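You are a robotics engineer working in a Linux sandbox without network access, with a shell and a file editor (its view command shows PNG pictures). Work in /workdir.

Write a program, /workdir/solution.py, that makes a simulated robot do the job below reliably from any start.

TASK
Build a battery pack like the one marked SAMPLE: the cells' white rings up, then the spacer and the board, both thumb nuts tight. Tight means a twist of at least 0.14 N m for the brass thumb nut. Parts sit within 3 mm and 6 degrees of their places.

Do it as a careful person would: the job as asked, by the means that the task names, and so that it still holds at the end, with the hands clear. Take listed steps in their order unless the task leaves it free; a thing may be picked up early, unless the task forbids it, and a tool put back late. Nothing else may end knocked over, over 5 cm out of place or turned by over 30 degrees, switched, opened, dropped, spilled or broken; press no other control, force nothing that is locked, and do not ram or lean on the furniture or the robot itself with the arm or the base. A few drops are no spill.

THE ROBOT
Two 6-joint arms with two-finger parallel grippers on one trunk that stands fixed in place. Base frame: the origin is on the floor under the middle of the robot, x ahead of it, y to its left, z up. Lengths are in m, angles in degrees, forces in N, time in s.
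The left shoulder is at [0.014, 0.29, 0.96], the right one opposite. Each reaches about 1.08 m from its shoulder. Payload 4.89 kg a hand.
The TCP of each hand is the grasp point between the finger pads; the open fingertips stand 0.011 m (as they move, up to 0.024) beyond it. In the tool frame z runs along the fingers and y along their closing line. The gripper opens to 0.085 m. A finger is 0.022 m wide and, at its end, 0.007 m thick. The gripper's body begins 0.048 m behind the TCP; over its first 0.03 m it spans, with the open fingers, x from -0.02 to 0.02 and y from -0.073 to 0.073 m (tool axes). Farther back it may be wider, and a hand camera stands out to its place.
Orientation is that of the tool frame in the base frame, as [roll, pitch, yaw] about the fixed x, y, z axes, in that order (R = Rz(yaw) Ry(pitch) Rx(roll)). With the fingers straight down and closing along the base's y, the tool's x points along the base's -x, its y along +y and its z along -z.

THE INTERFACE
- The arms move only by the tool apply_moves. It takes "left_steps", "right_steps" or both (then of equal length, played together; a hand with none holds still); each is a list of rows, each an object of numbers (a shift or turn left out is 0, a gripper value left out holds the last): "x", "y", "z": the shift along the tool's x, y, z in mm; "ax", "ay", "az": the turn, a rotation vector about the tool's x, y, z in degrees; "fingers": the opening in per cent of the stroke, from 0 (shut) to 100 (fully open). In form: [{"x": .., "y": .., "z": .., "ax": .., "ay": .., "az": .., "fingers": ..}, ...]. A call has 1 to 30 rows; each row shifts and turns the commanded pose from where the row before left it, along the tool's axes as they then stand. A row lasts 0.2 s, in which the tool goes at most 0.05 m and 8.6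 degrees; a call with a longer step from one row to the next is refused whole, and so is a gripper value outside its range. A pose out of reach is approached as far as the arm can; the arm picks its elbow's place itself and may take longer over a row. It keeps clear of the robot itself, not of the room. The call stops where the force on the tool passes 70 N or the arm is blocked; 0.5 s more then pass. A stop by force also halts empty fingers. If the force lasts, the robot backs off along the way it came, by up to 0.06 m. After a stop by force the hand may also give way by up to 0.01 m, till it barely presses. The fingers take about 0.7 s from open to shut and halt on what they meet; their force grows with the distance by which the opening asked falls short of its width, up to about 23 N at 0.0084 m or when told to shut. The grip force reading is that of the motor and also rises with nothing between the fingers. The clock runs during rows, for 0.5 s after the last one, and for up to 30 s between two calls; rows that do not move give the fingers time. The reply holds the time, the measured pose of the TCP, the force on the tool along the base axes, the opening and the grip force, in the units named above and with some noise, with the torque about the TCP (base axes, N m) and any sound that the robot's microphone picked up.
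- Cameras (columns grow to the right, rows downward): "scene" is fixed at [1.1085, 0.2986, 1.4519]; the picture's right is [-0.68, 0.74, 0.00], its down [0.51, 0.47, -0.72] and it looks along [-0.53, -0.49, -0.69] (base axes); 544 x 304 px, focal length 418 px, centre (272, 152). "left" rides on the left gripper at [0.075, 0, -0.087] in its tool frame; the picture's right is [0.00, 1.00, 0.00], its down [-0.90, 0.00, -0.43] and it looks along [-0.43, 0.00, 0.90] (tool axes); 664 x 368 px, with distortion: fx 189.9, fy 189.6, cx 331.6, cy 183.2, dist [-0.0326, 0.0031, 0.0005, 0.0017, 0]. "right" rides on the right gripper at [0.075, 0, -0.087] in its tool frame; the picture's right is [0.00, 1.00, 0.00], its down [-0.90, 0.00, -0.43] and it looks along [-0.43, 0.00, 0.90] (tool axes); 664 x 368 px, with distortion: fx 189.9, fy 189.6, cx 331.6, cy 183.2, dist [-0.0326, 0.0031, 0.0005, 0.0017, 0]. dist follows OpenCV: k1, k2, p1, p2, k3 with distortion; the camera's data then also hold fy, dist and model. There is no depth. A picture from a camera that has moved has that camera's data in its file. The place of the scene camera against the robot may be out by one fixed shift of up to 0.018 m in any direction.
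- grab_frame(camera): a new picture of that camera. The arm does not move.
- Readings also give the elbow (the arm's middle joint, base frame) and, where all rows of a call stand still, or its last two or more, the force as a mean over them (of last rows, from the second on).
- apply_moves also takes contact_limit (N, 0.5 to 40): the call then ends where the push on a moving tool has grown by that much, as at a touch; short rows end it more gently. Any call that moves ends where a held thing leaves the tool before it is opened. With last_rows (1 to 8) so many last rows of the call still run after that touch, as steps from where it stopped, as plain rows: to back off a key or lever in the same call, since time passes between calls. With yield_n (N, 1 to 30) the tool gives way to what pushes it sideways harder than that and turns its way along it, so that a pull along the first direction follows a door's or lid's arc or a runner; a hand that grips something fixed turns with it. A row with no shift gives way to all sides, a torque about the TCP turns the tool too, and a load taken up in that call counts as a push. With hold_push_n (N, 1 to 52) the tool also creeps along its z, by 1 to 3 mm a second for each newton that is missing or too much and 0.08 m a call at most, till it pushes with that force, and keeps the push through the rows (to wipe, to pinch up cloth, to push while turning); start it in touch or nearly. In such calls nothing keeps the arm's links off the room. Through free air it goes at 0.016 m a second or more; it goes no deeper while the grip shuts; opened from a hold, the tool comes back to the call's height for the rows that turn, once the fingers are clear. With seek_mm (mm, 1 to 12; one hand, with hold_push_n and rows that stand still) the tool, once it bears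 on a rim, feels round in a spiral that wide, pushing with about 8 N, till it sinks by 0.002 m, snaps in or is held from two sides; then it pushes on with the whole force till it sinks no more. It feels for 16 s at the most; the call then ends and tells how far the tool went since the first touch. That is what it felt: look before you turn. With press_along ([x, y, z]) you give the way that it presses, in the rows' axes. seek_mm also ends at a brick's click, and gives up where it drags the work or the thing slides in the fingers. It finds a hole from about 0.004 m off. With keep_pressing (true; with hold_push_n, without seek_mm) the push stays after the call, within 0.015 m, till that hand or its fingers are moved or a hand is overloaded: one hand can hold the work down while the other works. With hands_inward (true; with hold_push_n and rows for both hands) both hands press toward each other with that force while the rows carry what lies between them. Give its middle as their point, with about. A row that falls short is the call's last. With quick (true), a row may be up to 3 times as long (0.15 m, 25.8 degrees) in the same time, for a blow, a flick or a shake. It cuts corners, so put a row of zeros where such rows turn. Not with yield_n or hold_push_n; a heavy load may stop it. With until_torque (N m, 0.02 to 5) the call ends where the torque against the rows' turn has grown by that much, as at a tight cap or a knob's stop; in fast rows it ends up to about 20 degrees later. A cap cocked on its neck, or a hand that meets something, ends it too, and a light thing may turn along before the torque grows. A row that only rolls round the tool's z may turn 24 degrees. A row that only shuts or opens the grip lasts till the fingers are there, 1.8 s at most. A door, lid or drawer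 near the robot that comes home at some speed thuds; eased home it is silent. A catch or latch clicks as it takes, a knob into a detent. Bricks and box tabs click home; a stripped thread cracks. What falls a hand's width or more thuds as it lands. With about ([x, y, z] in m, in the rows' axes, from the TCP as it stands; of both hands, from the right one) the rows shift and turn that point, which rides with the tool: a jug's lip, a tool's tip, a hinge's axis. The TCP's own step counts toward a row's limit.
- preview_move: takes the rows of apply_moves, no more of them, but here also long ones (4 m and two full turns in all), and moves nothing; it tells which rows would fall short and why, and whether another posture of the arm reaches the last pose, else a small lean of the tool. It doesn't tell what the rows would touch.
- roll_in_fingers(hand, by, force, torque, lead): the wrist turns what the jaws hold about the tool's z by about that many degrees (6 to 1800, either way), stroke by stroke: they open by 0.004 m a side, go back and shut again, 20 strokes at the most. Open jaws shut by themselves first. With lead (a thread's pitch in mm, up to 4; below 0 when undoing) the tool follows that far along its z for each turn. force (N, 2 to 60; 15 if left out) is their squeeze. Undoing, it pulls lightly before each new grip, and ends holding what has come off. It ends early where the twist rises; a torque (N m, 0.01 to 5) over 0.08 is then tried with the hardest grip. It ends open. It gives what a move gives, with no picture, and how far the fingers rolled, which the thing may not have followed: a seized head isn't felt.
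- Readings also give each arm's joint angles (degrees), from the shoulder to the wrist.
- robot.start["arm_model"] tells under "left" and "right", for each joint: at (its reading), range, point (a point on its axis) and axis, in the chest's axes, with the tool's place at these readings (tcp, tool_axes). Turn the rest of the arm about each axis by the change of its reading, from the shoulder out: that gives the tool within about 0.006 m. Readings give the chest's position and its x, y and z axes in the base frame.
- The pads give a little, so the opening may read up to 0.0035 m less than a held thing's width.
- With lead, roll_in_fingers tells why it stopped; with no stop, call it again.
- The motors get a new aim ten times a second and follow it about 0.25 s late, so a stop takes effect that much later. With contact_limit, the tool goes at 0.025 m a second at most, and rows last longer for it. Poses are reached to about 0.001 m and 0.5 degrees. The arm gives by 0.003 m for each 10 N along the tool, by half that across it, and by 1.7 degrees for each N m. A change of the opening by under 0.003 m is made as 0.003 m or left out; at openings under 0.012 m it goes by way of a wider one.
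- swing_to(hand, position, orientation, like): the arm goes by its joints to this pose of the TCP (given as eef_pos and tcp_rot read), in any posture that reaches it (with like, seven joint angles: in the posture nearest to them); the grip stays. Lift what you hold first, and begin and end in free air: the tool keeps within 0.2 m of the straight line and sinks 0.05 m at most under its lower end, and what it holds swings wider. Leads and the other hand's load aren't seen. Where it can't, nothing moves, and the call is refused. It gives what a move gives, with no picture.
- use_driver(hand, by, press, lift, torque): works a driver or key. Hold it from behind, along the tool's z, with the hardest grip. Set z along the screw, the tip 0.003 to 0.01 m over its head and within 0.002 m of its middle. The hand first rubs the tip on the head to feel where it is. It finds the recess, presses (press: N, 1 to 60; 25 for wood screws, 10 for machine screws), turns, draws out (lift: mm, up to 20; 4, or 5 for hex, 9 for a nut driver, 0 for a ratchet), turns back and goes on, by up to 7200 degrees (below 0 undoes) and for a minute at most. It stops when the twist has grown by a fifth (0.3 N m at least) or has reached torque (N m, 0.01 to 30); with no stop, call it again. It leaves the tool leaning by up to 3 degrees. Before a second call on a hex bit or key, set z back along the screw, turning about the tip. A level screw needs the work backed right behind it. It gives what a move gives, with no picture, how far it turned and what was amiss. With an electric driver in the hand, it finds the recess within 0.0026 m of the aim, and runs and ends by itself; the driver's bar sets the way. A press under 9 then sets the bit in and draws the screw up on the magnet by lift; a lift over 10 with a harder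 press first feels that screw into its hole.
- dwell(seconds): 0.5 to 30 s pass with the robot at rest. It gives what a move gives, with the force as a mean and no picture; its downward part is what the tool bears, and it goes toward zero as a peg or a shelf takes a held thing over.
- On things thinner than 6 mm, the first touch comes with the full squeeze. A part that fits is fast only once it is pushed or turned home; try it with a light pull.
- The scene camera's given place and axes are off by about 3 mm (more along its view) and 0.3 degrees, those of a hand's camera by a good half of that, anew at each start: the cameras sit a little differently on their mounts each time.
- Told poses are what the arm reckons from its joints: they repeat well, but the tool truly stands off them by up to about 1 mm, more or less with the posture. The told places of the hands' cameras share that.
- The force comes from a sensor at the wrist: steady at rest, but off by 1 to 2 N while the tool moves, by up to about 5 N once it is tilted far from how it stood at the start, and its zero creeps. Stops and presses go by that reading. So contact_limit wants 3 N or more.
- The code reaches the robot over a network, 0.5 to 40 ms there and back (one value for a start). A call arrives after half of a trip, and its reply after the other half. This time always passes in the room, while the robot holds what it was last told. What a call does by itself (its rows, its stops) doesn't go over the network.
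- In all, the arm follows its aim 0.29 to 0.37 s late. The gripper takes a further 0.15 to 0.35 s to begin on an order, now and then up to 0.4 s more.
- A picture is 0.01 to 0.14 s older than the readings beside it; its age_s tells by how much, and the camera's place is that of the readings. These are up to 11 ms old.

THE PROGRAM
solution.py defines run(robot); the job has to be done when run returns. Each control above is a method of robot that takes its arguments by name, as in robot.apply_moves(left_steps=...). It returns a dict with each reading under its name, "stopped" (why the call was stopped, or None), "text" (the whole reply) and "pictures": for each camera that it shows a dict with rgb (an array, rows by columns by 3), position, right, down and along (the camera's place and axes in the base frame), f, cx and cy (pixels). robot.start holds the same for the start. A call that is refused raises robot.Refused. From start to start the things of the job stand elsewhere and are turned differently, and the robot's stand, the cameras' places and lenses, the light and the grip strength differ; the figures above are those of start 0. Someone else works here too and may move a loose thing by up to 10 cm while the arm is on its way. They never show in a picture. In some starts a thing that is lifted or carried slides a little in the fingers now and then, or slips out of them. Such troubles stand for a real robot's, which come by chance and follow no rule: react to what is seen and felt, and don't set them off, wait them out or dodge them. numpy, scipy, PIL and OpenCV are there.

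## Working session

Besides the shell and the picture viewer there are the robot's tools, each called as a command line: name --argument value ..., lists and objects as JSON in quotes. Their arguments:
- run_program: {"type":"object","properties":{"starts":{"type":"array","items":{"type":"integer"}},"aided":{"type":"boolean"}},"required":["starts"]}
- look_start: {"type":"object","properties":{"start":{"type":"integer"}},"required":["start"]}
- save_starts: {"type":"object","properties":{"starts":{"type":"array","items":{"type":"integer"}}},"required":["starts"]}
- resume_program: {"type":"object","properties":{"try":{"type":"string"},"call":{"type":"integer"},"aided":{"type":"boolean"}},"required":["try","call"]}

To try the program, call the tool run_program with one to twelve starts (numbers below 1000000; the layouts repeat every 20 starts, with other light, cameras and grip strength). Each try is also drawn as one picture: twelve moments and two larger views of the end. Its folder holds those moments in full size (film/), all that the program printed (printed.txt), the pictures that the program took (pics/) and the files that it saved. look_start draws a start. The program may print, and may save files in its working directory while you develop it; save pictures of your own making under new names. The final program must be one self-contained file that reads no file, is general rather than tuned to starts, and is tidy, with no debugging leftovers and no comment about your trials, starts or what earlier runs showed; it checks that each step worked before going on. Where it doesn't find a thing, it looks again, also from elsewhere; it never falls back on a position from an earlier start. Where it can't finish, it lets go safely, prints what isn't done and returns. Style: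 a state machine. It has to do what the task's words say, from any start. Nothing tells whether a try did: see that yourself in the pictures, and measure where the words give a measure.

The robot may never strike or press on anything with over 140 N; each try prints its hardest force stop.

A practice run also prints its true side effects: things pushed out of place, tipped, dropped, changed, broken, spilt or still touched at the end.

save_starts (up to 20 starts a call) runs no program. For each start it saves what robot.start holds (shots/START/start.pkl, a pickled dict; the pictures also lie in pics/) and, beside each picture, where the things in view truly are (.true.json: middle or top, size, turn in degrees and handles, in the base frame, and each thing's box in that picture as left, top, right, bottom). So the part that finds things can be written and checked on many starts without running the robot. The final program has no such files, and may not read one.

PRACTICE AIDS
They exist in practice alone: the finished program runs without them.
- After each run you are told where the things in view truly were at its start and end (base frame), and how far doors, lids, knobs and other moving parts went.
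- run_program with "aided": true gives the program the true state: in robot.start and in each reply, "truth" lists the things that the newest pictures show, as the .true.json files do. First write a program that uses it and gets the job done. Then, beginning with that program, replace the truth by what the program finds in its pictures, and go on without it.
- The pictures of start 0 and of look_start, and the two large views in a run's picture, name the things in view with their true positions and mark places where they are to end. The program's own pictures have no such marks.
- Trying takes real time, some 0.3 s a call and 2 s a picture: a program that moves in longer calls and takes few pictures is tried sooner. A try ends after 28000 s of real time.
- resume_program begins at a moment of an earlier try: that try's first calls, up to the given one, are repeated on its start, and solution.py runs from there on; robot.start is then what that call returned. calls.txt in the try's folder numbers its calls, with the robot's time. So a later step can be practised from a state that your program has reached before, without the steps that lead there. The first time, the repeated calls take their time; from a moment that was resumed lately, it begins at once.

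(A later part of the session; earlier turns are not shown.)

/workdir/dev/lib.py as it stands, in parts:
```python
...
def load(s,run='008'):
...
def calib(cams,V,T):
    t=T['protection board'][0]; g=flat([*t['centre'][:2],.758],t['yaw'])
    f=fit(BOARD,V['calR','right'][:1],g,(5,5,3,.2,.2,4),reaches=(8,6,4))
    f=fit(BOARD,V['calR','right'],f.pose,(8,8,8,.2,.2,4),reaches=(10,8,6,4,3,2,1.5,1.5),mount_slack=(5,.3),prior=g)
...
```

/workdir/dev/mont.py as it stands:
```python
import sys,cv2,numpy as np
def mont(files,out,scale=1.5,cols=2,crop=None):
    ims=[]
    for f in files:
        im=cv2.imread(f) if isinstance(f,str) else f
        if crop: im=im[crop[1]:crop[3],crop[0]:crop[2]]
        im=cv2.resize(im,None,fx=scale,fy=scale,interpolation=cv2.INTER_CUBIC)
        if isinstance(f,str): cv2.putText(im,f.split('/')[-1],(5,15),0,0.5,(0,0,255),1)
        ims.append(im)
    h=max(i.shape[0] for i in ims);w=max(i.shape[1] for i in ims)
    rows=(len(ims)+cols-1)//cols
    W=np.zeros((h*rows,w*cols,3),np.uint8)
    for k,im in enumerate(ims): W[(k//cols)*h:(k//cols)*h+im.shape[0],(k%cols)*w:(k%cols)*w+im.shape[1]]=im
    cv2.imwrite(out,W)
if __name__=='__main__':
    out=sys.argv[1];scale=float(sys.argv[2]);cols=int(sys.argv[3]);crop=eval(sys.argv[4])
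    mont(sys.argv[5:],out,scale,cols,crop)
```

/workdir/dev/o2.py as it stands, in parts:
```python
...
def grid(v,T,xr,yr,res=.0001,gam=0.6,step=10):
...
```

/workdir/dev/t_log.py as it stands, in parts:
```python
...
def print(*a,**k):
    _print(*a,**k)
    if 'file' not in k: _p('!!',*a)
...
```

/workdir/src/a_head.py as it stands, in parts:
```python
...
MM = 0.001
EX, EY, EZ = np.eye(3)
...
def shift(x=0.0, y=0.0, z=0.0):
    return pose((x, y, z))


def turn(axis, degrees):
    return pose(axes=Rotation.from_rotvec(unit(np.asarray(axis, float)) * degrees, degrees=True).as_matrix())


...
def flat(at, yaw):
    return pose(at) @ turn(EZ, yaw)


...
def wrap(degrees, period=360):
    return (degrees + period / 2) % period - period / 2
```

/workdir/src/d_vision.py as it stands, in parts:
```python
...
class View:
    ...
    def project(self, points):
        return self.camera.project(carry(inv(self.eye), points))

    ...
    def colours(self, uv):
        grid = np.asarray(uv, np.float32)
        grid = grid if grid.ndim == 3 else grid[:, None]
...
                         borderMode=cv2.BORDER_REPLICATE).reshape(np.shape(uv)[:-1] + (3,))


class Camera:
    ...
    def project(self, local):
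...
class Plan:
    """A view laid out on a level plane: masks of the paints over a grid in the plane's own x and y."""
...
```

```bash
cd /workdir; cat src/d_vision.py src/e_arm.py
```

```text
# ---------------------------------------------------------------- pictures and model fitting

# Shares of a contour that the pictures have to bear out.
SURE, LIKELY, DOUBTFUL = 0.85, 0.68, 0.5


class View:
    """One picture, with the pose of the tool and the opening (None for a fixed camera) at that time."""

    def __init__(self, camera, picture, opening):
        self.camera = camera
        self.tool = camera.told_pose(picture) @ inv(camera.told_mount)
        self.blinds = [] if opening is None else [Thing(hand_front(opening), self.tool)]
        rgb = picture["rgb"].astype(np.float32) * camera.balance
        self.rgb = cv2.GaussianBlur(rgb / max(np.percentile(rgb[:240:4, ::4].mean(2), 80), 20.0), (0, 0), 0.6)

    @property
    def eye(self):
        return self.tool @ self.camera.mount

    def project(self, points):
        return self.camera.project(carry(inv(self.eye), points))

    def sees(self, points, cover=()):
        """Which points lie in the picture and are not behind the hand, its load or the things in cover."""
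        local = carry(inv(self.eye), points)
        uv = self.camera.project(local)
        seen = ((local[..., 2] > 0.02) & (np.abs(local[..., :2]).max(-1) < 2.3 * local[..., 2])
                & (uv > 3).all(-1) & (uv < np.array(self.rgb.shape[1::-1]) - 4).all(-1))
        for thing in [*self.blinds, *cover]:
            seen[seen] = ~thing.hides(self.eye[:3, 3], points[seen])
        return seen

    def colours(self, uv):
        grid = np.asarray(uv, np.float32)
        grid = grid if grid.ndim == 3 else grid[:, None]
        return cv2.remap(self.rgb, grid[..., 0], grid[..., 1], cv2.INTER_CUBIC,
                         borderMode=cv2.BORDER_REPLICATE).reshape(np.shape(uv)[:-1] + (3,))


class Camera:
    """A hand camera: its lens, its white balance and its place on the tool."""

    def __init__(self, picture, tool):
        self.focal = np.array([picture["f"], picture.get("fy", picture["f"])])
        self.centre = np.array([picture["cx"], picture["cy"]])
        self.distortion = np.array(picture.get("dist", np.zeros(5)), float)
        self.told_mount = inv(tool) @ self.told_pose(picture)
        self.mount = self.told_mount.copy()
        lit = picture["rgb"].reshape(-1, 3).astype(np.float32)
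        lit = lit[lit.mean(1) > max(np.percentile(lit.mean(1), 40), 1)]
        self.balance = 1 / np.median(lit / lit.mean(1, keepdims=True), axis=0)

    @staticmethod
    def told_pose(picture):
        axes = np.column_stack([picture["right"], picture["down"], picture["along"]])
        return pose(picture["position"], Rotation.from_matrix(axes).as_matrix())

    def project(self, local):
        depth = np.maximum(local[..., 2], 1e-3)
        x, y = local[..., 0] / depth, local[..., 1] / depth
        k1, k2, p1, p2, k3 = self.distortion
        r = x * x + y * y
        gain = 1 + r * (k1 + r * (k2 + r * k3))
        bent = np.stack([x * gain + 2 * p1 * x * y + p2 * (r + 2 * x * x),
                         y * gain + p1 * (r + 2 * y * y) + 2 * p2 * x * y], -1)
        return bent * self.focal + self.centre


def find_edges(view, shape, where, reach, cover=()):
    """Search the picture across the shape's contour, up to reach pixels either way.

    Gives the contour's points in view, their pixels on the picture's edges, the normals, the tints and
    which of them were found. cover lists things that may stand in the way."""
    eye = view.eye[:3, 3]
    points, out, tints = shape.contour(carry(inv(where), eye), 1 / view.camera.focal[0])
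    world, outward = carry(where, points), out @ where[:3, :3].T
    margin = outward * np.linalg.norm(world - eye, axis=1, keepdims=True) * 2 / view.camera.focal[0]
    keep = view.sees(world + margin, cover) & view.sees(world - margin, cover)
    points, world, outward, tints = points[keep], world[keep], outward[keep], tints[keep]
    if len(points) == 0:
        return points, np.zeros((0, 2)), np.zeros((0, 2)), tints, np.zeros(0, bool)
    uv = view.project(world)
    tangent = unit(view.project(world + unit(np.cross(world - eye, outward)) * 0.2 * MM) - uv)
    normal = np.column_stack([-tangent[:, 1], tangent[:, 0]])
    normal *= np.sign(((view.project(world + outward * 0.2 * MM) - uv) * normal).sum(1))[:, None]
    steps = np.arange(-reach - 1.5, reach + 1.51, 0.5)
    line = uv[:, None] + steps[None, :, None] * normal[:, None]
    colours = sum(view.colours(line + tangent[:, None] * k) for k in (-1, 0, 1)) / 3
    profile = (colours * np.array(list(TINTS.values()))[tints][:, None]).sum(2)
    fall = profile[:, :-4] - profile[:, 4:]
    steps = steps[2:-2]
    peak = (fall[:, 1:-1] >= fall[:, :-2]) & (fall[:, 1:-1] > fall[:, 2:])
    best = np.argmax(peak * fall[:, 1:-1] * np.exp(-0.3 * (steps[1:-1] / reach) ** 2), axis=1) + 1
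    row = np.arange(len(best))
    a, b, c = fall[row, best - 1], fall[row, best], fall[row, best + 1]
    found = peak[row, best - 1] & (b > 0.05)
    offset = steps[best] + 0.25 * (a - c) / np.minimum(a - 2 * b + c, -1e-9) * found
    return points, uv + normal * offset[:, None], normal, tints, found


class Fit:
    """A fitted pose, with the share of the contour that the pictures bear out and its count of points."""

    def __init__(self, where, share, count):
        self.pose, self.share, self.count = where, share, count


def fit(shape, views, guess, slack, reaches=(6, 4, 3, 2, 1.5), cover=(), mount_slack=None, prior=None):
    """Fit the shape's pose to the views.

    slack: how far the pose may stand from prior (or guess), as three mm and three degrees in the shape's axes.
    With mount_slack (mm, degrees) the camera's place on the tool is fitted as well."""
    prior = guess if prior is None else prior
    camera = views[0].camera
    sigma = np.r_[np.array(slack[:3]) * MM, np.radians(slack[3:]), np.full(len(TINTS), 0.25)]
    state = np.r_[untwist(inv(prior) @ guess), np.zeros(len(TINTS))]
    if mount_slack:
        sigma = np.r_[sigma, np.full(3, mount_slack[0] * MM), np.full(3, np.radians(mount_slack[1]))]
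        state = np.r_[state, untwist(inv(camera.told_mount) @ camera.mount)]

    def misses(x, edges):
        where = prior @ twist(x[:6])
        if mount_slack:
            camera.mount = camera.told_mount @ twist(x[-6:])
        return np.concatenate([((view.project(carry(where, points)) - uv) * normal).sum(1) + x[6:][tints]
                               for view, (points, uv, normal, tints, _) in zip(views, edges)])

    for reach in reaches:
        edges = [find_edges(view, shape, prior @ twist(state[:6]), reach, cover) for view in views]
        found = np.concatenate([e[4] for e in edges])
        if found.sum() < 8:
            return Fit(guess, 0.0, 0)
        miss = misses(state, edges)
        slopes = np.column_stack([(misses(state + step, edges) - miss) / 1e-5 for step in np.eye(len(state)) * 1e-5])
        change = np.zeros(len(state))
        for scale in np.geomspace(reach, max(0.25 * reach, 0.35), 6):
            weight = found / (1 + ((miss + slopes @ change) / scale) ** 2) ** 2 / (0.25 * reach + 0.6) ** 2
            normal = (slopes.T * weight) @ slopes + np.diag(sigma ** -2)
            change = -np.linalg.solve(normal, (slopes.T * weight) @ miss + state / sigma ** 2)
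        state = state + change
        miss = misses(state, edges)
    good = found & (np.abs(miss) < 0.8)
    return Fit(prior @ twist(state[:6]), good.mean(), int(good.sum()))


# ---------------------------------------------------------------- finding things

def paints(rgb):
    """Which pixels have the colour of which thing."""
    light = rgb.mean(-1)
    r, g, b = np.moveaxis(rgb / (3 * np.maximum(light, 0.02)[..., None]), -1, 0)
    lit = light > 0.16
    neutral = (light > 0.45) & (np.abs(g - 0.333) < 0.02)
    return {
        "bench": neutral & (b - r > 0.032) & (b - r < 0.12),
        "table": neutral & (np.abs(b - r) <= 0.032),
        "base": (light < 0.36) & (np.ptp(rgb, axis=-1) < 0.14),
        "spacer": lit & (b > 0.43) & (r < 0.26) & (g < 0.38),
        "board": lit & (g > 0.39) & (g - r > 0.08) & (g - b > 0.06),
        "cell": lit & (r > 0.44) & (r - g > 0.75 * (g - b)) & (r - g > 0.13),
        "nut": lit & (g - b > 0.04) & (r >= g) & (r - g <= 0.75 * (g - b)),
    }


class Plan:
    """A view laid out on a level plane: masks of the paints over a grid in the plane's own x and y."""

    def __init__(self, view, plane, half, cell, cover=()):
        self.plane = plane
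        xs, ys = (np.arange(-h, h + cell / 2, cell) for h in half)
        self.grid = np.stack(np.meshgrid(xs, ys, [0.0], indexing="ij"), -1)[:, :, 0]
        self.cell, self.points = cell, carry(plane, self.grid)
        self.seen = view.sees(self.points)
        for thing in cover:
            self.seen &= ~thing.hides(view.eye[:3, 3], self.points, np.inf)
        colours = view.colours(np.clip(view.project(self.points), -5, 5000))
        self.masks = {name: mask & self.seen for name, mask in paints(colours).items()}

    def patches(self, paint, half, least, yaws=range(0, 180, 10), most=8):
        """Poses of the best-matching patches of that paint and half size (mm), the best first."""
        mask = self.masks[paint].astype(np.float32)
        rim = 8
        size = int((np.hypot(*half) + 2 * rim) * MM / self.cell)
        x, y = np.mgrid[-size:size + 1, -size:size + 1] * self.cell / MM
        scores = []
        for yaw in np.radians(yaws):
            out = np.maximum(np.abs(x * np.cos(yaw) + y * np.sin(yaw)) - half[0],
                             np.abs(y * np.cos(yaw) - x * np.sin(yaw)) - half[1])
            inner, border = out <= 0, (out > 2) & (out <= 2 + rim)
            kernel = (inner / inner.sum() - border / border.sum()).astype(np.float32)
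            scores.append(cv2.filter2D(mask, -1, kernel, borderType=cv2.BORDER_CONSTANT))
        best, which = np.max(scores, axis=0), np.argmax(scores, axis=0)
        found = []
        while len(found) < most and best.max() > least:
            peak = np.unravel_index(best.argmax(), best.shape)
            place = flat(self.grid[peak], yaws[which[peak]])
            found.append(self.plane @ place)
            best[(np.abs(carry(inv(place), self.grid)[..., :2]) < np.array(half) * 1.7 * MM).all(-1)] = 0
        return found


def find_bench(views, around, heights):
    """The work board's pose: its height is that at which the views agree on its outline."""
    best = (0.0, None)
    for height in heights:
        plans = [Plan(view, shift(*around, height), (0.4, 0.6), 6 * MM) for view in views]
        bench, table = (sum(plan.masks[name].astype(int) for plan in plans) for name in ("bench", "table"))
        agreement = (bench * (bench - 1)).sum() / ((bench * (bench - 1 + 2 * table)).sum() + 500)
        if agreement > best[0]:
            plans[0].masks["bench"] = bench > table
            best = (agreement, plans[0])
    if best[1] is None:
        return None
    found = best[1].patches("bench", BENCH_HALF, 0.3, yaws=range(-45, 46, 3), most=1)
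    return found[0] if found else None


def find_part(part, view, plane, half, cover):
    """Fits of this kind of part where the view shows its paint, within half (m) of the plane's origin."""
    plan = Plan(view, plane @ shift(z=part.level * MM), half, 2 * MM, cover)
    found = []
    for patch in plan.patches(part.paint, part.half, 0.25, part.yaws):
        if any(Thing(part, other.pose).hides(view.eye[:3, 3], patch[None, :3, 3], np.inf)[0] for other in found):
            continue
        best = Fit(patch, 0.0, 0)
        for guess in part.guesses(patch):
            if best.share < SURE:
                best = max(best, fit(part, [view], guess, part.slack, (9, 6, 4, 3, 2), cover), key=lambda f: f.share)
        if best.share > DOUBTFUL and best.count > 30:
            found.append(part.refine(best.pose, [view], cover))
    return found


# ---------------------------------------------------------------- arms

STROKE = 0.085
SAFE_ELBOW = 14
ROW_TURN = 8.0


class Setback(Exception):
    """A step did not work out; the state machine decides how to go on."""


class Chain:
    """The joints of one arm, to tell beforehand where it reaches."""

    def __init__(self, model, chest, tool):
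        self.used = [i for i, axis in enumerate(model["axis"]) if np.linalg.norm(axis) > 0.5]
        self.zero = np.radians(model["at"])[self.used]
        self.limits = np.radians(model["range"])[self.used]
        self.limits[2, 0] = np.radians(SAFE_ELBOW)
        self.points = carry(chest, model["point"])[self.used]
        self.axes = unit(np.array(model["axis"])[self.used] @ chest[:3, :3].T)
        self.tool = tool

    def forward(self, joints):
        """The tool's pose and its rates by each joint."""
        turns = Rotation.from_rotvec(self.axes * (joints - self.zero)[:, None]).as_matrix()
        links = [np.eye(4)]
        for rotation, point in zip(turns, self.points):
            links.append(links[-1] @ pose(point - rotation @ point, rotation))
        tool = links[-1] @ self.tool
        axes = np.array([link[:3, :3] @ axis for link, axis in zip(links, self.axes)])
        points = np.array([carry(link, point) for link, point in zip(links, self.points)])
        return tool, np.vstack([np.cross(axes, tool[:3, 3] - points).T, axes.T])

    def follow(self, joints, path):
        """The joints at the end of the path, or None where the arm cannot follow it."""
        for goal in path:
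            for _ in range(8):
                tool, rates = self.forward(joints)
                miss = np.r_[goal[:3, 3] - tool[:3, 3], untwist(goal @ inv(tool))[3:]]
                if np.abs(miss).max() < 1e-3:
                    break
                step = np.linalg.solve(rates.T @ rates + 1e-6 * np.eye(6), rates.T @ miss)
                joints = joints + step / max(1.0, np.abs(step).max() / 0.4)
            else:
                return None
            spare = np.degrees(np.minimum(joints - self.limits[:, 0], self.limits[:, 1] - joints))
            if spare.min() < 2 or abs(np.sin(joints[4])) < 0.3:
                return None
        return joints


class Rig:
    """The robot with its newest readings."""

    def __init__(self, robot):
        self.robot, self.readings = robot, robot.start
        self.left, self.right = Hand(self, "left"), Hand(self, "right")
        self.left.other, self.right.other = self.right, self.left
        self.hands = (self.left, self.right)

    def call(self, control, **arguments):
        self.readings = getattr(self.robot, control)(**arguments)
        return self.readings


class Hand:
    """One arm with its gripper and camera; load is what it holds, in the tool frame."""

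    def __init__(self, rig, side):
        self.rig, self.side, self.other = rig, side, None
        self.load = self.gripped = None
        self.outward = 1 if side == "left" else -1
        start = rig.readings
        chest = pose(start["chest position"], np.array(start["chest axes"]).T)
        self.chain = Chain(start["arm_model"][side], chest, self.pose)
        self.camera = Camera(start["pictures"][side], self.pose)

    def reading(self, name):
        return np.array(self.rig.readings[f"{self.side}_{name}"], float)

    @property
    def pose(self):
        return pose(self.reading("eef_pos"), Rotation.from_euler("xyz", self.reading("tcp_rot"), degrees=True).as_matrix())

    @property
    def opening(self):
        return float(self.reading("grip_width"))

    @property
    def joints(self):
        return np.radians(self.reading("joint angles"))[self.chain.used]

    def stance(self, tool):
        """Position, lean (rotation vector, degrees) and yaw of a tool pose; the yaw is wound as the wrist winds."""
        axis = np.cross(-EZ, tool[:3, 2])
        lean = unit(axis) * angle(-EZ, tool[:3, 2])
        yaw = yaw_of(inv(twist(np.r_[0, 0, 0, np.radians(lean)])) @ tool @ DOWN)
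        reach = tool[:3, 3] - 0.24 * tool[:3, 2] - self.chain.points[0]
        bearing = np.degrees(np.arctan2(reach[1], reach[0])) + 9 * self.outward
        return np.r_[tool[:3, 3], lean, bearing + wrap(yaw - bearing)]

    def line(self, start, goal, step=0.04, swing=ROW_TURN):
        """Poses from start to goal, the TCP going straight."""
        a, b = self.stance(start), self.stance(goal)
        count = int(np.ceil(max(1, np.linalg.norm(b[:3] - a[:3]) / step,
                                np.hypot(np.linalg.norm(b[3:6] - a[3:6]) * 1.2, b[6] - a[6]) / swing)))
        return [twist(np.r_[s[:3], np.radians(s[3:6])]) @ turn(EZ, s[6]) @ DOWN for s in np.linspace(a, b, count + 1)[1:]]

    def reaches(self, *goals):
        """Whether the arm can go through these poses, one after the other, from where it is."""
        joints, at = self.joints, self.pose
        for goal in goals:
            joints, at = self.chain.follow(joints, self.line(at, goal, 0.15, 30)), goal
            if joints is None:
                return False
        return True

    def play(self, rows, **options):
        """Run rows; tells whether a touch has ended them. Any other stop is a setback."""
        for first in range(0, len(rows), 30):
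            stopped = self.rig.call("apply_moves", **{self.side + "_steps": rows[first:first + 30]}, **options)["stopped"]
            for hand in self.rig.hands:
                hand.check_load()
            if stopped and not options:
                raise Setback(f"the {self.side} arm was {stopped}")
            if stopped:
                return True
        return False

    def check_load(self):
        if self.load and not self.holds(self.load.shape):
            name, self.load = self.load.shape.name, None
            raise Setback(f"the {name} has left the {self.side} hand")

    def holds(self, part):
        return -4 < self.opening / MM - part.width < 2.5

    def rows(self, path):
        steps = [untwist(inv(a) @ b) for a, b in zip([self.pose] + path, path)]
        return [dict(zip(("x", "y", "z", "ax", "ay", "az"), np.r_[s[:3] / MM, np.degrees(s[3:])].tolist())) for s in steps]

    def move(self, *goals, opening=None, step=0.04, **options):
        """Go straight through the goals, setting the opening on the way."""
        path = []
        for goal in goals:
            at = path[-1] if path else self.pose
            if goal is goals[-1] or max(apart(at, goal) / np.array([MM, 1])) > 1:
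                path += self.line(at, goal, step)
        rows = self.rows(path)
        if opening is not None:
            rows[0]["fingers"] = 100 * min(opening / STROKE, 1.0)
        return self.play(rows, **options)

    def settle(self, goal):
        """Go to the goal and take out what the joints' friction leaves."""
        self.move(goal)
        for _ in range(5):
            miss = untwist(inv(self.pose) @ goal)
            if np.linalg.norm(miss[:2]) < 0.3 * MM and np.degrees(np.linalg.norm(miss[3:])) < 0.35:
                return
            self.move(self.pose @ twist(0.6 * miss))

    def feel(self, goal, step=0.004):
        """Go slowly to the goal or to a touch; gives the distance left."""
        self.move(goal, step=step, contact_limit=5)
        return apart(self.pose, goal)[0]

    def press(self, force, seconds, **options):
        """Push straight down."""
        self.play([{}] * int(seconds / 0.2), hold_push_n=force, press_along=(-self.pose[2, :3]).tolist(), **options)

    def grip(self, opening):
        self.play([{"fingers": 100 * min(opening / STROKE, 1.0)}])

    def take(self, thing):
        """Shut the jaws on the thing, which they centre."""
        self.grip(0)
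        if not self.holds(thing.shape):
            raise Setback(f"the {self.side} hand has missed the {thing.shape.name}")
        held = inv(self.pose) @ thing.pose
        held[1, 3] = 0
        if thing.shape.round:
            held = squared(pose(held[:3, 3], frame(EZ, held[:3, 2] * (1, 0, 1), EY)[:3, :3]))
        elif abs(held[1, 2]) < 0.13:
            held = frame(held[:3, 3], held[:3, 2] * (1, 0, 1), held[:3, 0] * (1, 0, 1))
        self.load, self.gripped = Thing(thing.shape, held), held

    def release(self, margin=14 * MM):
        self.load = None
        self.grip(self.opening + margin)

    def look(self):
        """A picture from rest; what the hand holds is measured anew in it."""
        self.play([{}, {}])
        view = View(self.camera, self.rig.robot.grab_frame(camera=self.side)["pictures"][self.side], self.opening)
        if self.load:
            self.measure_load(view)
            view.blinds.append(self.load.moved(view.tool))
        return view

    def measure_load(self, view):
        part, guess = self.load.shape, view.tool @ self.load.pose
        found = fit(part, [view], guess, (2.5, 0.6, 1.5, 0.5, 5, 0.5), (5, 4, 3, 2, 1.5), prior=view.tool @ self.gripped)
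        if found.share < SURE or apart(found.pose, guess)[0] > 1.5 * MM:
            slid = max((fit(part, [view], guess @ turn(EY, swing), (6, 1, 6, 3, 12, 2), (14, 10, 7, 5, 3, 2, 1.5))
                        for swing in (0, -12, 12)), key=lambda f: f.share)
            if slid.share > max(found.share + 0.04, DOUBTFUL):
                found, self.gripped = slid, inv(view.tool) @ slid.pose
        if found.share > DOUBTFUL:
            self.load = Thing(part, inv(view.tool) @ found.pose)

    def facing(self, target, distance, yaw=0.0, lean=0.0):
        """The tool pose at which the camera faces target from that far; with lean 25 it looks straight down."""
        tool = turn(EZ, yaw) @ DOWN @ turn(EY, lean)
        eye = tool @ self.camera.mount
        return pose(np.asarray(target) - distance * eye[:3, 2] - eye[:3, 3], tool[:3, :3])
```

```bash
cd /workdir; cat src/f_room.py; cat dev/lib.py
```

```text
# ---------------------------------------------------------------- the work place

JAW_MARGIN = 12 * MM
SWEEP = Shape([Prism(0, 0, 76, 45, 400), Prism(0, 0, 102, 100, 140)])


class Room:
    """What is known of the work place, and where it leaves room for the hands."""

    def __init__(self, bench):
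        self.bench, self.sample, self.base = bench, None, None
        self.loose, self.filled = [], []

    def pack(self):
        return [self.base] + [seat.moved(self.base.pose) for seat in self.filled] if self.base else []

    def around(self, *but):
        """All that stands around the pack."""
        things = [self.sample, Thing(BENCH_RESTS, self.bench), *self.loose]
        return [thing for thing in things if thing and thing not in but]

    def things(self, *but):
        return [thing for thing in self.pack() + self.around() if thing not in but]

    def cover(self, *but):
        """The things that may hide others."""
        return [thing for thing in self.things(*but) if thing.shape is not BENCH_RESTS]

    def lying(self, part):
        return [thing for thing in self.loose if thing.shape is part]

    def put_base(self, where):
        """Note the base's pose, with its x axis to the left."""
        self.base = Thing(BASE, where if where[1, 0] > 0 else where @ turn(EZ, 180))

    def on_bench(self, points, margin=0.0):
        return (np.abs(carry(inv(self.bench), points)[:, :2]) < np.array(BENCH_HALF) * MM - margin).all(1)

    def heights(self, points):
        """How far the points are over the work board or the table."""
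        return points[:, 2] - self.bench[2, 3] + ~self.on_bench(points) * BENCH_THICK * MM

    def rests(self, thing):
        """Whether the thing is at a height at which it can lie."""
        return -14 * MM < self.heights(thing.skin).min() < 22 * MM

    def clearance(self, tool, opening, things, load=None):
        """The least distance of a hand and its load from the things, and of its body from the ground."""
        body = Thing(hand_body(round(opening, 3)), tool)
        gaps = [body.gap(things), self.heights(body.skin[body.shape.skin[:, 2] < -10 * MM]).min()]
        return min(gaps + [load.moved(tool).gap(things)] if load else gaps)

    def raised(self, hand, tool, height):
        """The tool pose, lifted till the hand and its load are that high over the work board."""
        parts = [Thing(hand_body(round(hand.opening if hand.load else 0.0, 3)), tool)] + ([hand.load.moved(tool)] if hand.load else [])
        lowest = min(part.skin[:, 2].min() for part in parts)
        return shift(z=max(0.0, self.bench[2, 3] + height - lowest)) @ tool

    def way(self, hand, goal):
        """Poses that lead to the goal over all things: low with a load, high without."""
        things, opening = self.things(), hand.opening if hand.load else STROKE
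        for height in (0.02, 0.04, 0.065, 0.1, 0.13) if hand.load else (0.1, 0.13, 0.075, 0.05, 0.03):
            via = [self.raised(hand, tool, height) for tool in (hand.pose, goal)]
            if hand.reaches(*via, goal) and all(self.clearance(tool, opening, things, hand.load) > 7 * MM
                                                for tool in hand.line(*via, 0.02)):
                return via + [goal]
        return None

    def grip_for(self, hand, thing, things):
        """The best tool pose at which that hand can grip the thing among the others, or None."""
        part, options = thing.shape, []
        near = [other for other in things if np.linalg.norm(other.skin - thing.at, axis=1).min() < 0.2]
        for cost, pinch in part.pinches(thing.pose):
            tool = pinch @ shift(z=-fingertip(part.width * MM))
            options.append((cost + abs(hand.stance(tool)[6] + 10 * hand.outward) / 25, tool))
        best = (np.inf, None)
        for cost, tool in sorted(options, key=lambda option: option[0]):
            if cost < best[0]:
                gap = self.clearance(tool, part.width * MM + JAW_MARGIN, near)
                cost += 4 * max(0.0, 7 - gap / MM)
                if gap > -0.5 * MM and cost < best[0] and hand.reaches(shift(z=0.04) @ tool, tool):
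                    best = (cost, tool)
        return best[1]

    def steadying_grip(self, hand, base, things):
        """The tool pose at which the hand holds its end of the spacer, clear of the other hand on the far nut."""
        end = base @ turn(EZ, 90 - 90 * hand.outward)
        things = things + [Thing(SWEEP, end @ shift(STUDS[0] * MM, 0, NUT_HOME * MM)),
                           Thing(NUT, end @ shift(STUDS[1] * MM, 0, (NUT_HOME + NUT.home) * MM))]
        best = (0.0, None)
        for lean, yaw, swing in itertools.product((50, 42, 58), (180, 0), (0,)):
            tool = end @ shift(0.062, 0, 0.05) @ turn(EY, lean) @ turn(EZ, yaw) @ DOWN @ shift(z=-fingertip(SPACER.width * MM))
            gap = min(self.clearance(tool, SPACER.width * MM + 2 * JAW_MARGIN, things), 15 * MM)
            if gap > best[0] + MM and hand.reaches(shift(z=0.06) @ tool, tool):
                best = (gap, tool)
        return best[1]

    def suits(self, site, hands, loose):
        """Whether the pack can be built at this pose while these loose things lie where they do."""
        pack = Thing(PACK, site)
        things = self.around(*self.loose) + loose
        if tilt_of(site) > 1 or not self.on_bench(pack.skin, 3 * MM).all() or pack.gap(things) < 8 * MM:
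            return False
        for hand in hands:
            over = [site @ shift(x * MM, 0, 0.14) @ DOWN for x in STUDS]
            if not hand.reaches(*over) or self.steadying_grip(hand, site, self.around(*self.loose)) is None:
                return False
        return all(any(self.grip_for(hand, thing, [pack] + [other for other in things if other is not thing]) is not None
                       for hand in hands) for thing in loose)

    def site(self, hands, loose):
        """The pose on the work board at which to build, or None."""
        places = sorted(itertools.product(range(-50, 81, 10), range(-60, 41, 10), (0, -12, 12, -24, 24)),
                        key=lambda p: np.hypot(p[0] - 10, p[1] + 10) + 2 * abs(p[2]))
        sites = (self.bench @ flat((x * MM, y * MM, 0), 90 + yaw) for x, y, yaw in places)
        return next((site for site in sites if self.suits(site, hands, loose)), None)

    def spots(self, part, near, things):
        """Poses on the work board with room for the part, those with much room and nearby first."""
        places = [self.bench @ flat((x * MM, y * MM, 0), yaw) for x in range(-90, 91, 20) for y in range(-270, 271, 20)
                  for yaw in (0, 90)]
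        places.sort(key=lambda place: np.linalg.norm(place[:2, 3] - near[:2]))
        for room in (25 * MM, 12 * MM):
            footprint = Shape([Prism(0, 0, np.array(part.half) + 4, 0, 90)])
            for place in places:
                spot = Thing(footprint, place)
                if self.on_bench(carry(place, [[x, y, 0] for x in footprint.hull.half[:1] * (1, -1) for y in footprint.hull.half[1:] * (1, -1)]), 8 * MM).all() and spot.gap(things) > room:
                    yield place


import glob,pickle,sys
exec(''.join(open(f).read() for f in sorted(glob.glob('/workdir/src/[a-d]_*.py'))))
def tool_of(d,h): return pose(d[h+'_eef_pos'],Rotation.from_euler('xyz',d[h+'_tcp_rot'],degrees=True).as_matrix())
def show(view,shape,where,scale=4,reach=1.5,cover=(),size=None):
    pts,uv,n,t,f=find_edges(view,shape,where,reach,cover)
    p=view.project(carry(where,pts))
    im=cv2.resize(np.clip(view.rgb/1.3,0,1)[...,::-1]**0.7*255,None,fx=scale,fy=scale,interpolation=cv2.INTER_CUBIC).clip(0,255).astype(np.uint8)
    for a,b,ok in zip(p,uv,f):
        good=ok and np.linalg.norm(a-b)<0.9
        cv2.circle(im,tuple(((a+.5)*scale).astype(int).tolist()),1,(0,255,0) if good else (0,0,255),-1)
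    if size:
        c=(p.min(0)+p.max(0))/2 if len(p) else view.project(where[:3,3])
        x0=int(np.clip(c[0]*scale-size[0]/2,0,im.shape[1]-size[0]));y0=int(np.clip(c[1]*scale-size[1]/2,0,im.shape[0]-size[1]))
        im=im[y0:y0+size[1],x0:x0+size[0]]
    return im
def pp(m): return f"{np.round(m[:3,3]*1000,2)} rpy {np.round(Rotation.from_matrix(m[:3,:3]).as_euler('xyz',degrees=True),2)}"
sys.path.insert(0,'/workdir/dev'); sys.path.insert(0,'/workdir')
from mont import mont
def load(s,run='008'):
    d=pickle.load(open(f'/workdir/shots/{s}/start.pkl','rb'))
    cams={h:Camera(d['pictures'][h],tool_of(d,h)) for h in('left','right')}
    V={}
    for v in pickle.load(open(f'/workdir/runs/{run}_start{s}/views.pkl','rb')):
        V.setdefault((v['tag'],v['side']),[]).append(View(cams[v['side']],v['pic'],v['opening']))
    import os; os.chdir('/workdir')
    from truthtab import truth
    T={}
    for t in truth(s): T.setdefault(t['name'],[]).append(t)
    return d,cams,V,T
def calib(cams,V,T):
    t=T['protection board'][0]; g=flat([*t['centre'][:2],.758],t['yaw'])
    f=fit(BOARD,V['calR','right'][:1],g,(5,5,3,.2,.2,4),reaches=(8,6,4))
    f=fit(BOARD,V['calR','right'],f.pose,(8,8,8,.2,.2,4),reaches=(10,8,6,4,3,2,1.5,1.5),mount_slack=(5,.3),prior=g)
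    t=T['sample battery pack'][0]; g=flat([*t['centre'][:2],.748],t['yaw'])
    f=fit(SAMPLE,V['calL','left'][:1],g,(5,5,3,.5,.5,4),reaches=(8,6,4))
    f=fit(SAMPLE,V['calL','left'],f.pose,(8,8,8,.5,.5,4),reaches=(10,8,6,4,3,2,1.5,1.5),mount_slack=(5,.3),prior=g)
```

```bash
cd /workdir; for d in runs/008_start*; do echo $d $(stat -c %y $d/solution.py | cut -c12-19) $(ls -tr --time-style=full-iso -l $d/pics | sed -n 2p | awk '{print $7}' | cut -c1-8) $(stat -c %y $d/printed.txt | cut -c12-19) $(stat -c %y $d/calls.txt | cut -c12-19) $(wc -l < $d/calls.txt) $(ls $d/pics/*.png | wc -l); done; ls -l --time-style=full-iso runs/014_start14/pics/*.png | awk '{print $7,$9}' | cut -c1-8,19- | sed -n '1p;5p;13p;14p;23p;31p;39p;47p;59p'; du -sh runs; cat dev/mont.py; cat truthtab.py
```

```text
runs/008_start0 08:58:32 00:00:00 08:58:33 00:00:00 70 22
runs/008_start1 08:58:51 00:00:00 08:58:51 00:00:00 70 22
runs/008_start10 08:58:33 00:00:00 08:58:33 00:00:00 70 22
runs/008_start13 08:58:50 00:00:00 08:58:51 00:00:00 70 22
runs/008_start17 08:59:10 00:00:00 08:59:10 00:00:00 70 22
runs/008_start2 08:58:32 00:00:00 08:58:32 00:00:00 70 22
runs/008_start3 08:58:51 00:00:00 08:59:27 00:00:00 62 20
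runs/008_start4 08:59:10 00:00:00 08:59:10 00:00:00 70 22
runs/008_start5 08:58:51 00:00:00 08:58:52 00:00:00 70 22
runs/008_start9 08:58:33 00:00:00 08:58:33 00:00:00 70 22
00:00:00 runs/014_start14/pics/000_left.png
00:00:00 runs/014_start14/pics/010_right.png
00:00:00 runs/014_start14/pics/043_right.png
00:00:00 runs/014_start14/pics/051_left.png
00:00:00 runs/014_start14/pics/112_right.png
00:00:00 runs/014_start14/pics/161_right.png
00:00:00 runs/014_start14/pics/212_right.png
00:00:00 runs/014_start14/pics/263_right.png
00:00:00 runs/014_start14/pics/334_right.png
488M	runs
import sys,cv2,numpy as np
def mont(files,out,scale=1.5,cols=2,crop=None):
    ims=[]
    for f in files:
        im=cv2.imread(f) if isinstance(f,str) else f
        if crop: im=im[crop[1]:crop[3],crop[0]:crop[2]]
        im=cv2.resize(im,None,fx=scale,fy=scale,interpolation=cv2.INTER_CUBIC)
        if isinstance(f,str): cv2.putText(im,f.split('/')[-1],(5,15),0,0.5,(0,0,255),1)
        ims.append(im)
    h=max(i.shape[0] for i in ims);w=max(i.shape[1] for i in ims)
    rows=(len(ims)+cols-1)//cols
    W=np.zeros((h*rows,w*cols,3),np.uint8)
    for k,im in enumerate(ims): W[(k//cols)*h:(k//cols)*h+im.shape[0],(k%cols)*w:(k%cols)*w+im.shape[1]]=im
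    cv2.imwrite(out,W)
if __name__=='__main__':
    out=sys.argv[1];scale=float(sys.argv[2]);cols=int(sys.argv[3]);crop=eval(sys.argv[4])
    mont(sys.argv[5:],out,scale,cols,crop)
import json,pickle,numpy as np
def truth(s):
    T={}
    for c in ['scene','left','right']:
        for t in json.load(open(f'shots/{s}/pics/000_{c}.true.json'))['things']:
            T[(t['name'],tuple(t.get('centre',t.get('top',[]))))]=t
    return list(T.values())
if __name__=='__main__':
  for s in range(20):
    d=pickle.load(open(f'shots/{s}/start.pkl','rb'))
    T=truth(s)
    wb=[t for t in T if 'work board' in t['name']][0]
    print('---',s,'WB',wb['centre'],wb['yaw'], 'L',np.round(d['left_eef_pos'],2),'R',np.round(d['right_eef_pos'],2))
    print('; '.join(f"{t['name'].split()[-1]} {t.get('centre')} y{t.get('yaw')} t{t.get('tilt')}" for t in T if t['name'].split()[-1] in('base','spacer','nut')))
```

```bash
cd /workdir; ls runs/014_start14/pics/*.png | sed -n '71,72p;59p;53p;23p'; f=($(ls runs/014_start14/pics/*.png)); python3 dev/mont.py v/a1.png 1.3 2 None ${f[70]} ${f[71]} ${f[58]} ${f[60]}
```

```text
runs/014_start14/pics/112_right.png
runs/014_start14/pics/299_right.png
runs/014_start14/pics/334_right.png
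runs/014_start14/pics/387_right.png
runs/014_start14/pics/391_right.png
```

View /workdir/v/a1.png

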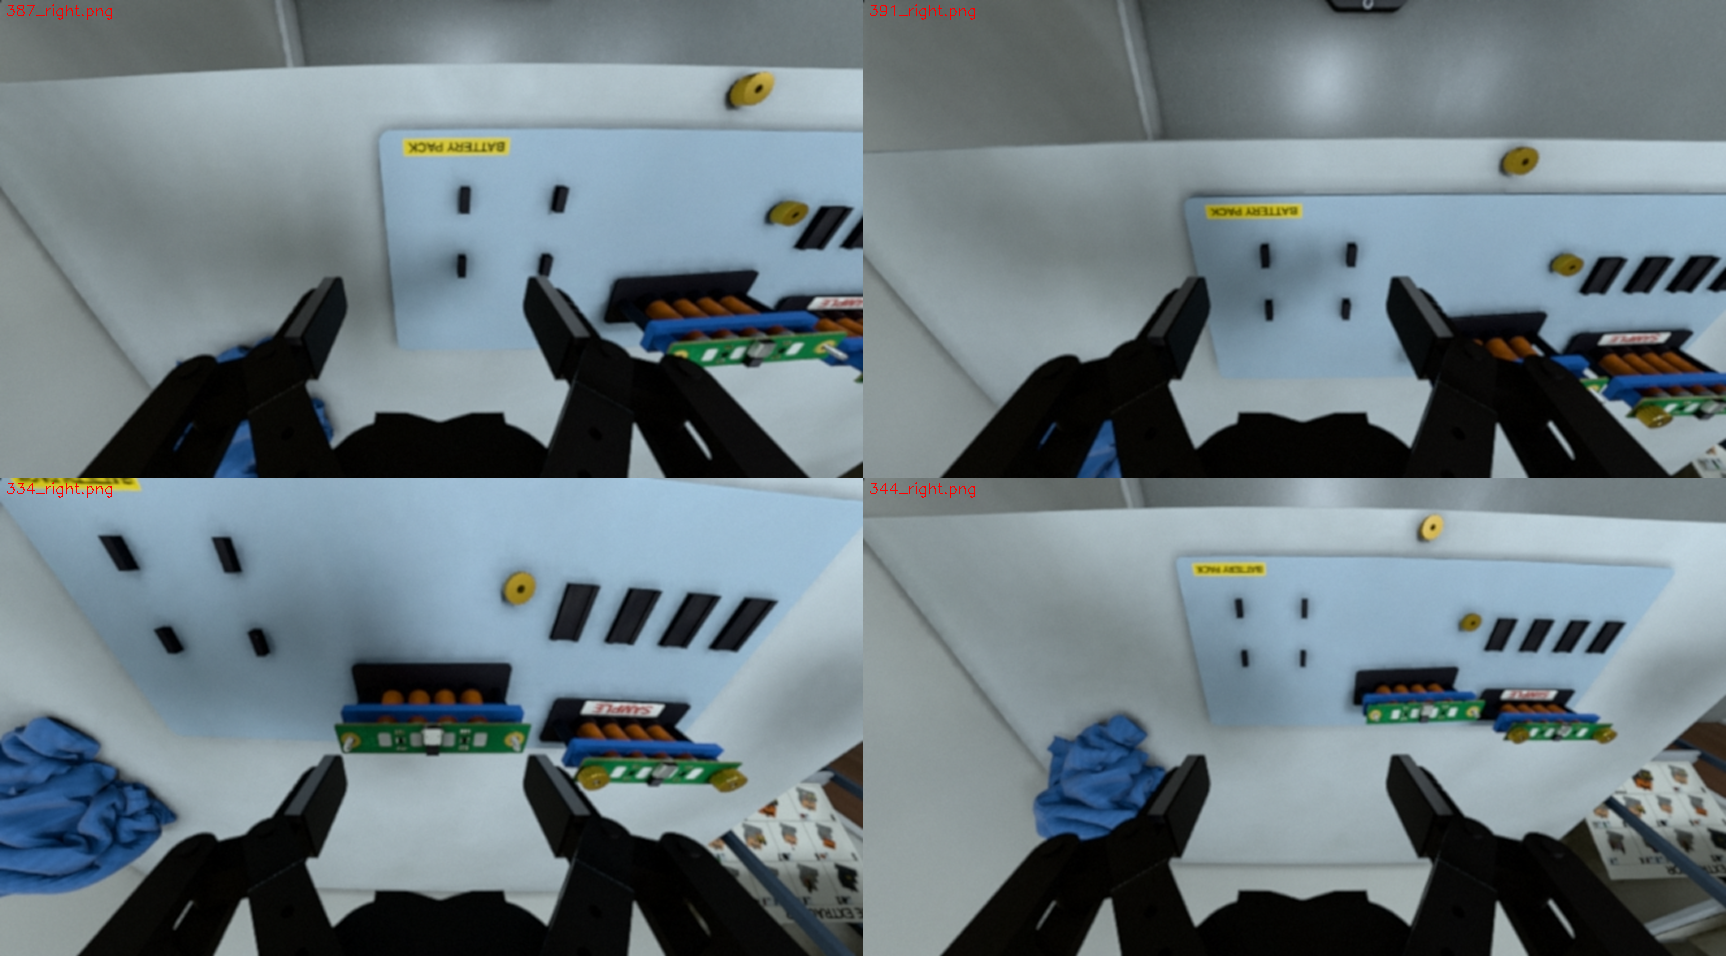

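```bash
cd /workdir; cat dev/o7.py; cat > dev/o8.py <<'EOF'
exec(open('/workdir/dev/lib.py').read())
ims=[]
for s in (0,1,2,4,9,13):
    d,cams,V,T=load(s); calib(cams,V,T)
    if s==0: print({k:len(v) for k,v in V.items()})
    t=[v for k,v in T.items() if 'work board' in k][0][0]
    bench=flat([*t['centre'][:2],.748],t['yaw'])
    if bench[0,0]<0.5: bench=bench@turn(EZ,wrap(0-t['yaw'],360)-wrap(0-t['yaw'],90))
    for key in V:
        if key[1]!='right' or key[0]=='calR': continue
        for view in V[key][:1]:
            P=Plan(view,bench@shift(-.105,-.236),(0.03,0.06),0.25*MM)
            if P.seen.mean()<.9: continue
            m=P.masks['nut']; im=(np.clip(view.colours(view.project(P.points))/1.3,0,1)[...,::-1]**.7*255).astype(np.uint8)
            xs=P.grid[...,0][m]*1e3-105; ys=P.grid[...,1][m]*1e3-236
            print(s,key,round(t['yaw'],1),np.percentile(xs,[.5,99.5]).round(1),np.percentile(ys,[.2,99.8]).round(1)); ims.append(im); break
        else: continue
        break
mont(ims,'v/a2.png',1,3)
EOF
python3 dev/o8.py
```

```text
exec(open('/workdir/dev/lib.py').read())
import time
NM={'sample':'sample battery pack','base':'pack base','spacer':'cell spacer','board':'protection board','cell':'pack cell','nut':'brass thumb nut'}
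for s in (0,1,2,3,4,5,9,10,13,17):
    d,cams,V,T=load(s); calib(cams,V,T)
    t=T['pack work board'][0]; W=flat([*t['centre'][:2],.747],t['yaw']+90)
    vs=V['over','left']+V['over','right']; cover=[]; t0=time.time(); print('---',s)
    for part in (SAMPLE,BASE,SPACER,BOARD,CELL,NUT):
        out=[];good=[]
        for v in vs:
            o=[]
            for f in find_part(part,v,W@shift(.05),(.25,.45),cover):
                e=min(np.linalg.norm(f.pose[:2,3]-t['centre'][:2]) for t in T[NM[part.name]])
                o.append(f"{'*' if e<.02 else ''}{f.share:.2f}/{f.count}/{e*1e3:.0f}")
                if e<.02 and f.share>.5: good.append(f)
            out.append(' '.join(o))
        cover+=[Thing(PACK if part is SAMPLE else part,f.pose) for f in good]
        print(part.name,' | '.join(out))
    print(round(time.time()-t0,1))
{('over', 'left'): 1, ('over', 'right'): 1, ('calR', 'right'): 4, ('spacer_side', 'right'): 1, ('spacer', 'right'): 1, ('base_side', 'right'): 1, ('base', 'right'): 1, ('nut', 'right'): 4, ('calL', 'left'): 4, ('cell', 'left'): 1}
0 ('over', 'right') -92.0 [-113.2  -99. ] [-279.2 -194.7]
1 ('over', 'right') -89.0 [-114.7  -99.5] [-281.  -195.2]
2 ('over', 'right') -87.0 [-126.5 -101.2] [-279.5 -193.5]
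4 ('over', 'right') -90.0 [-115.   -99.7] [-282.2 -196. ]
9 ('over', 'right') -92.0 [-119.5  -96.2] [-282.5 -197. ]
13 ('over', 'right') -88.0 [-116.5 -100.7] [-279.2 -193.2]
```

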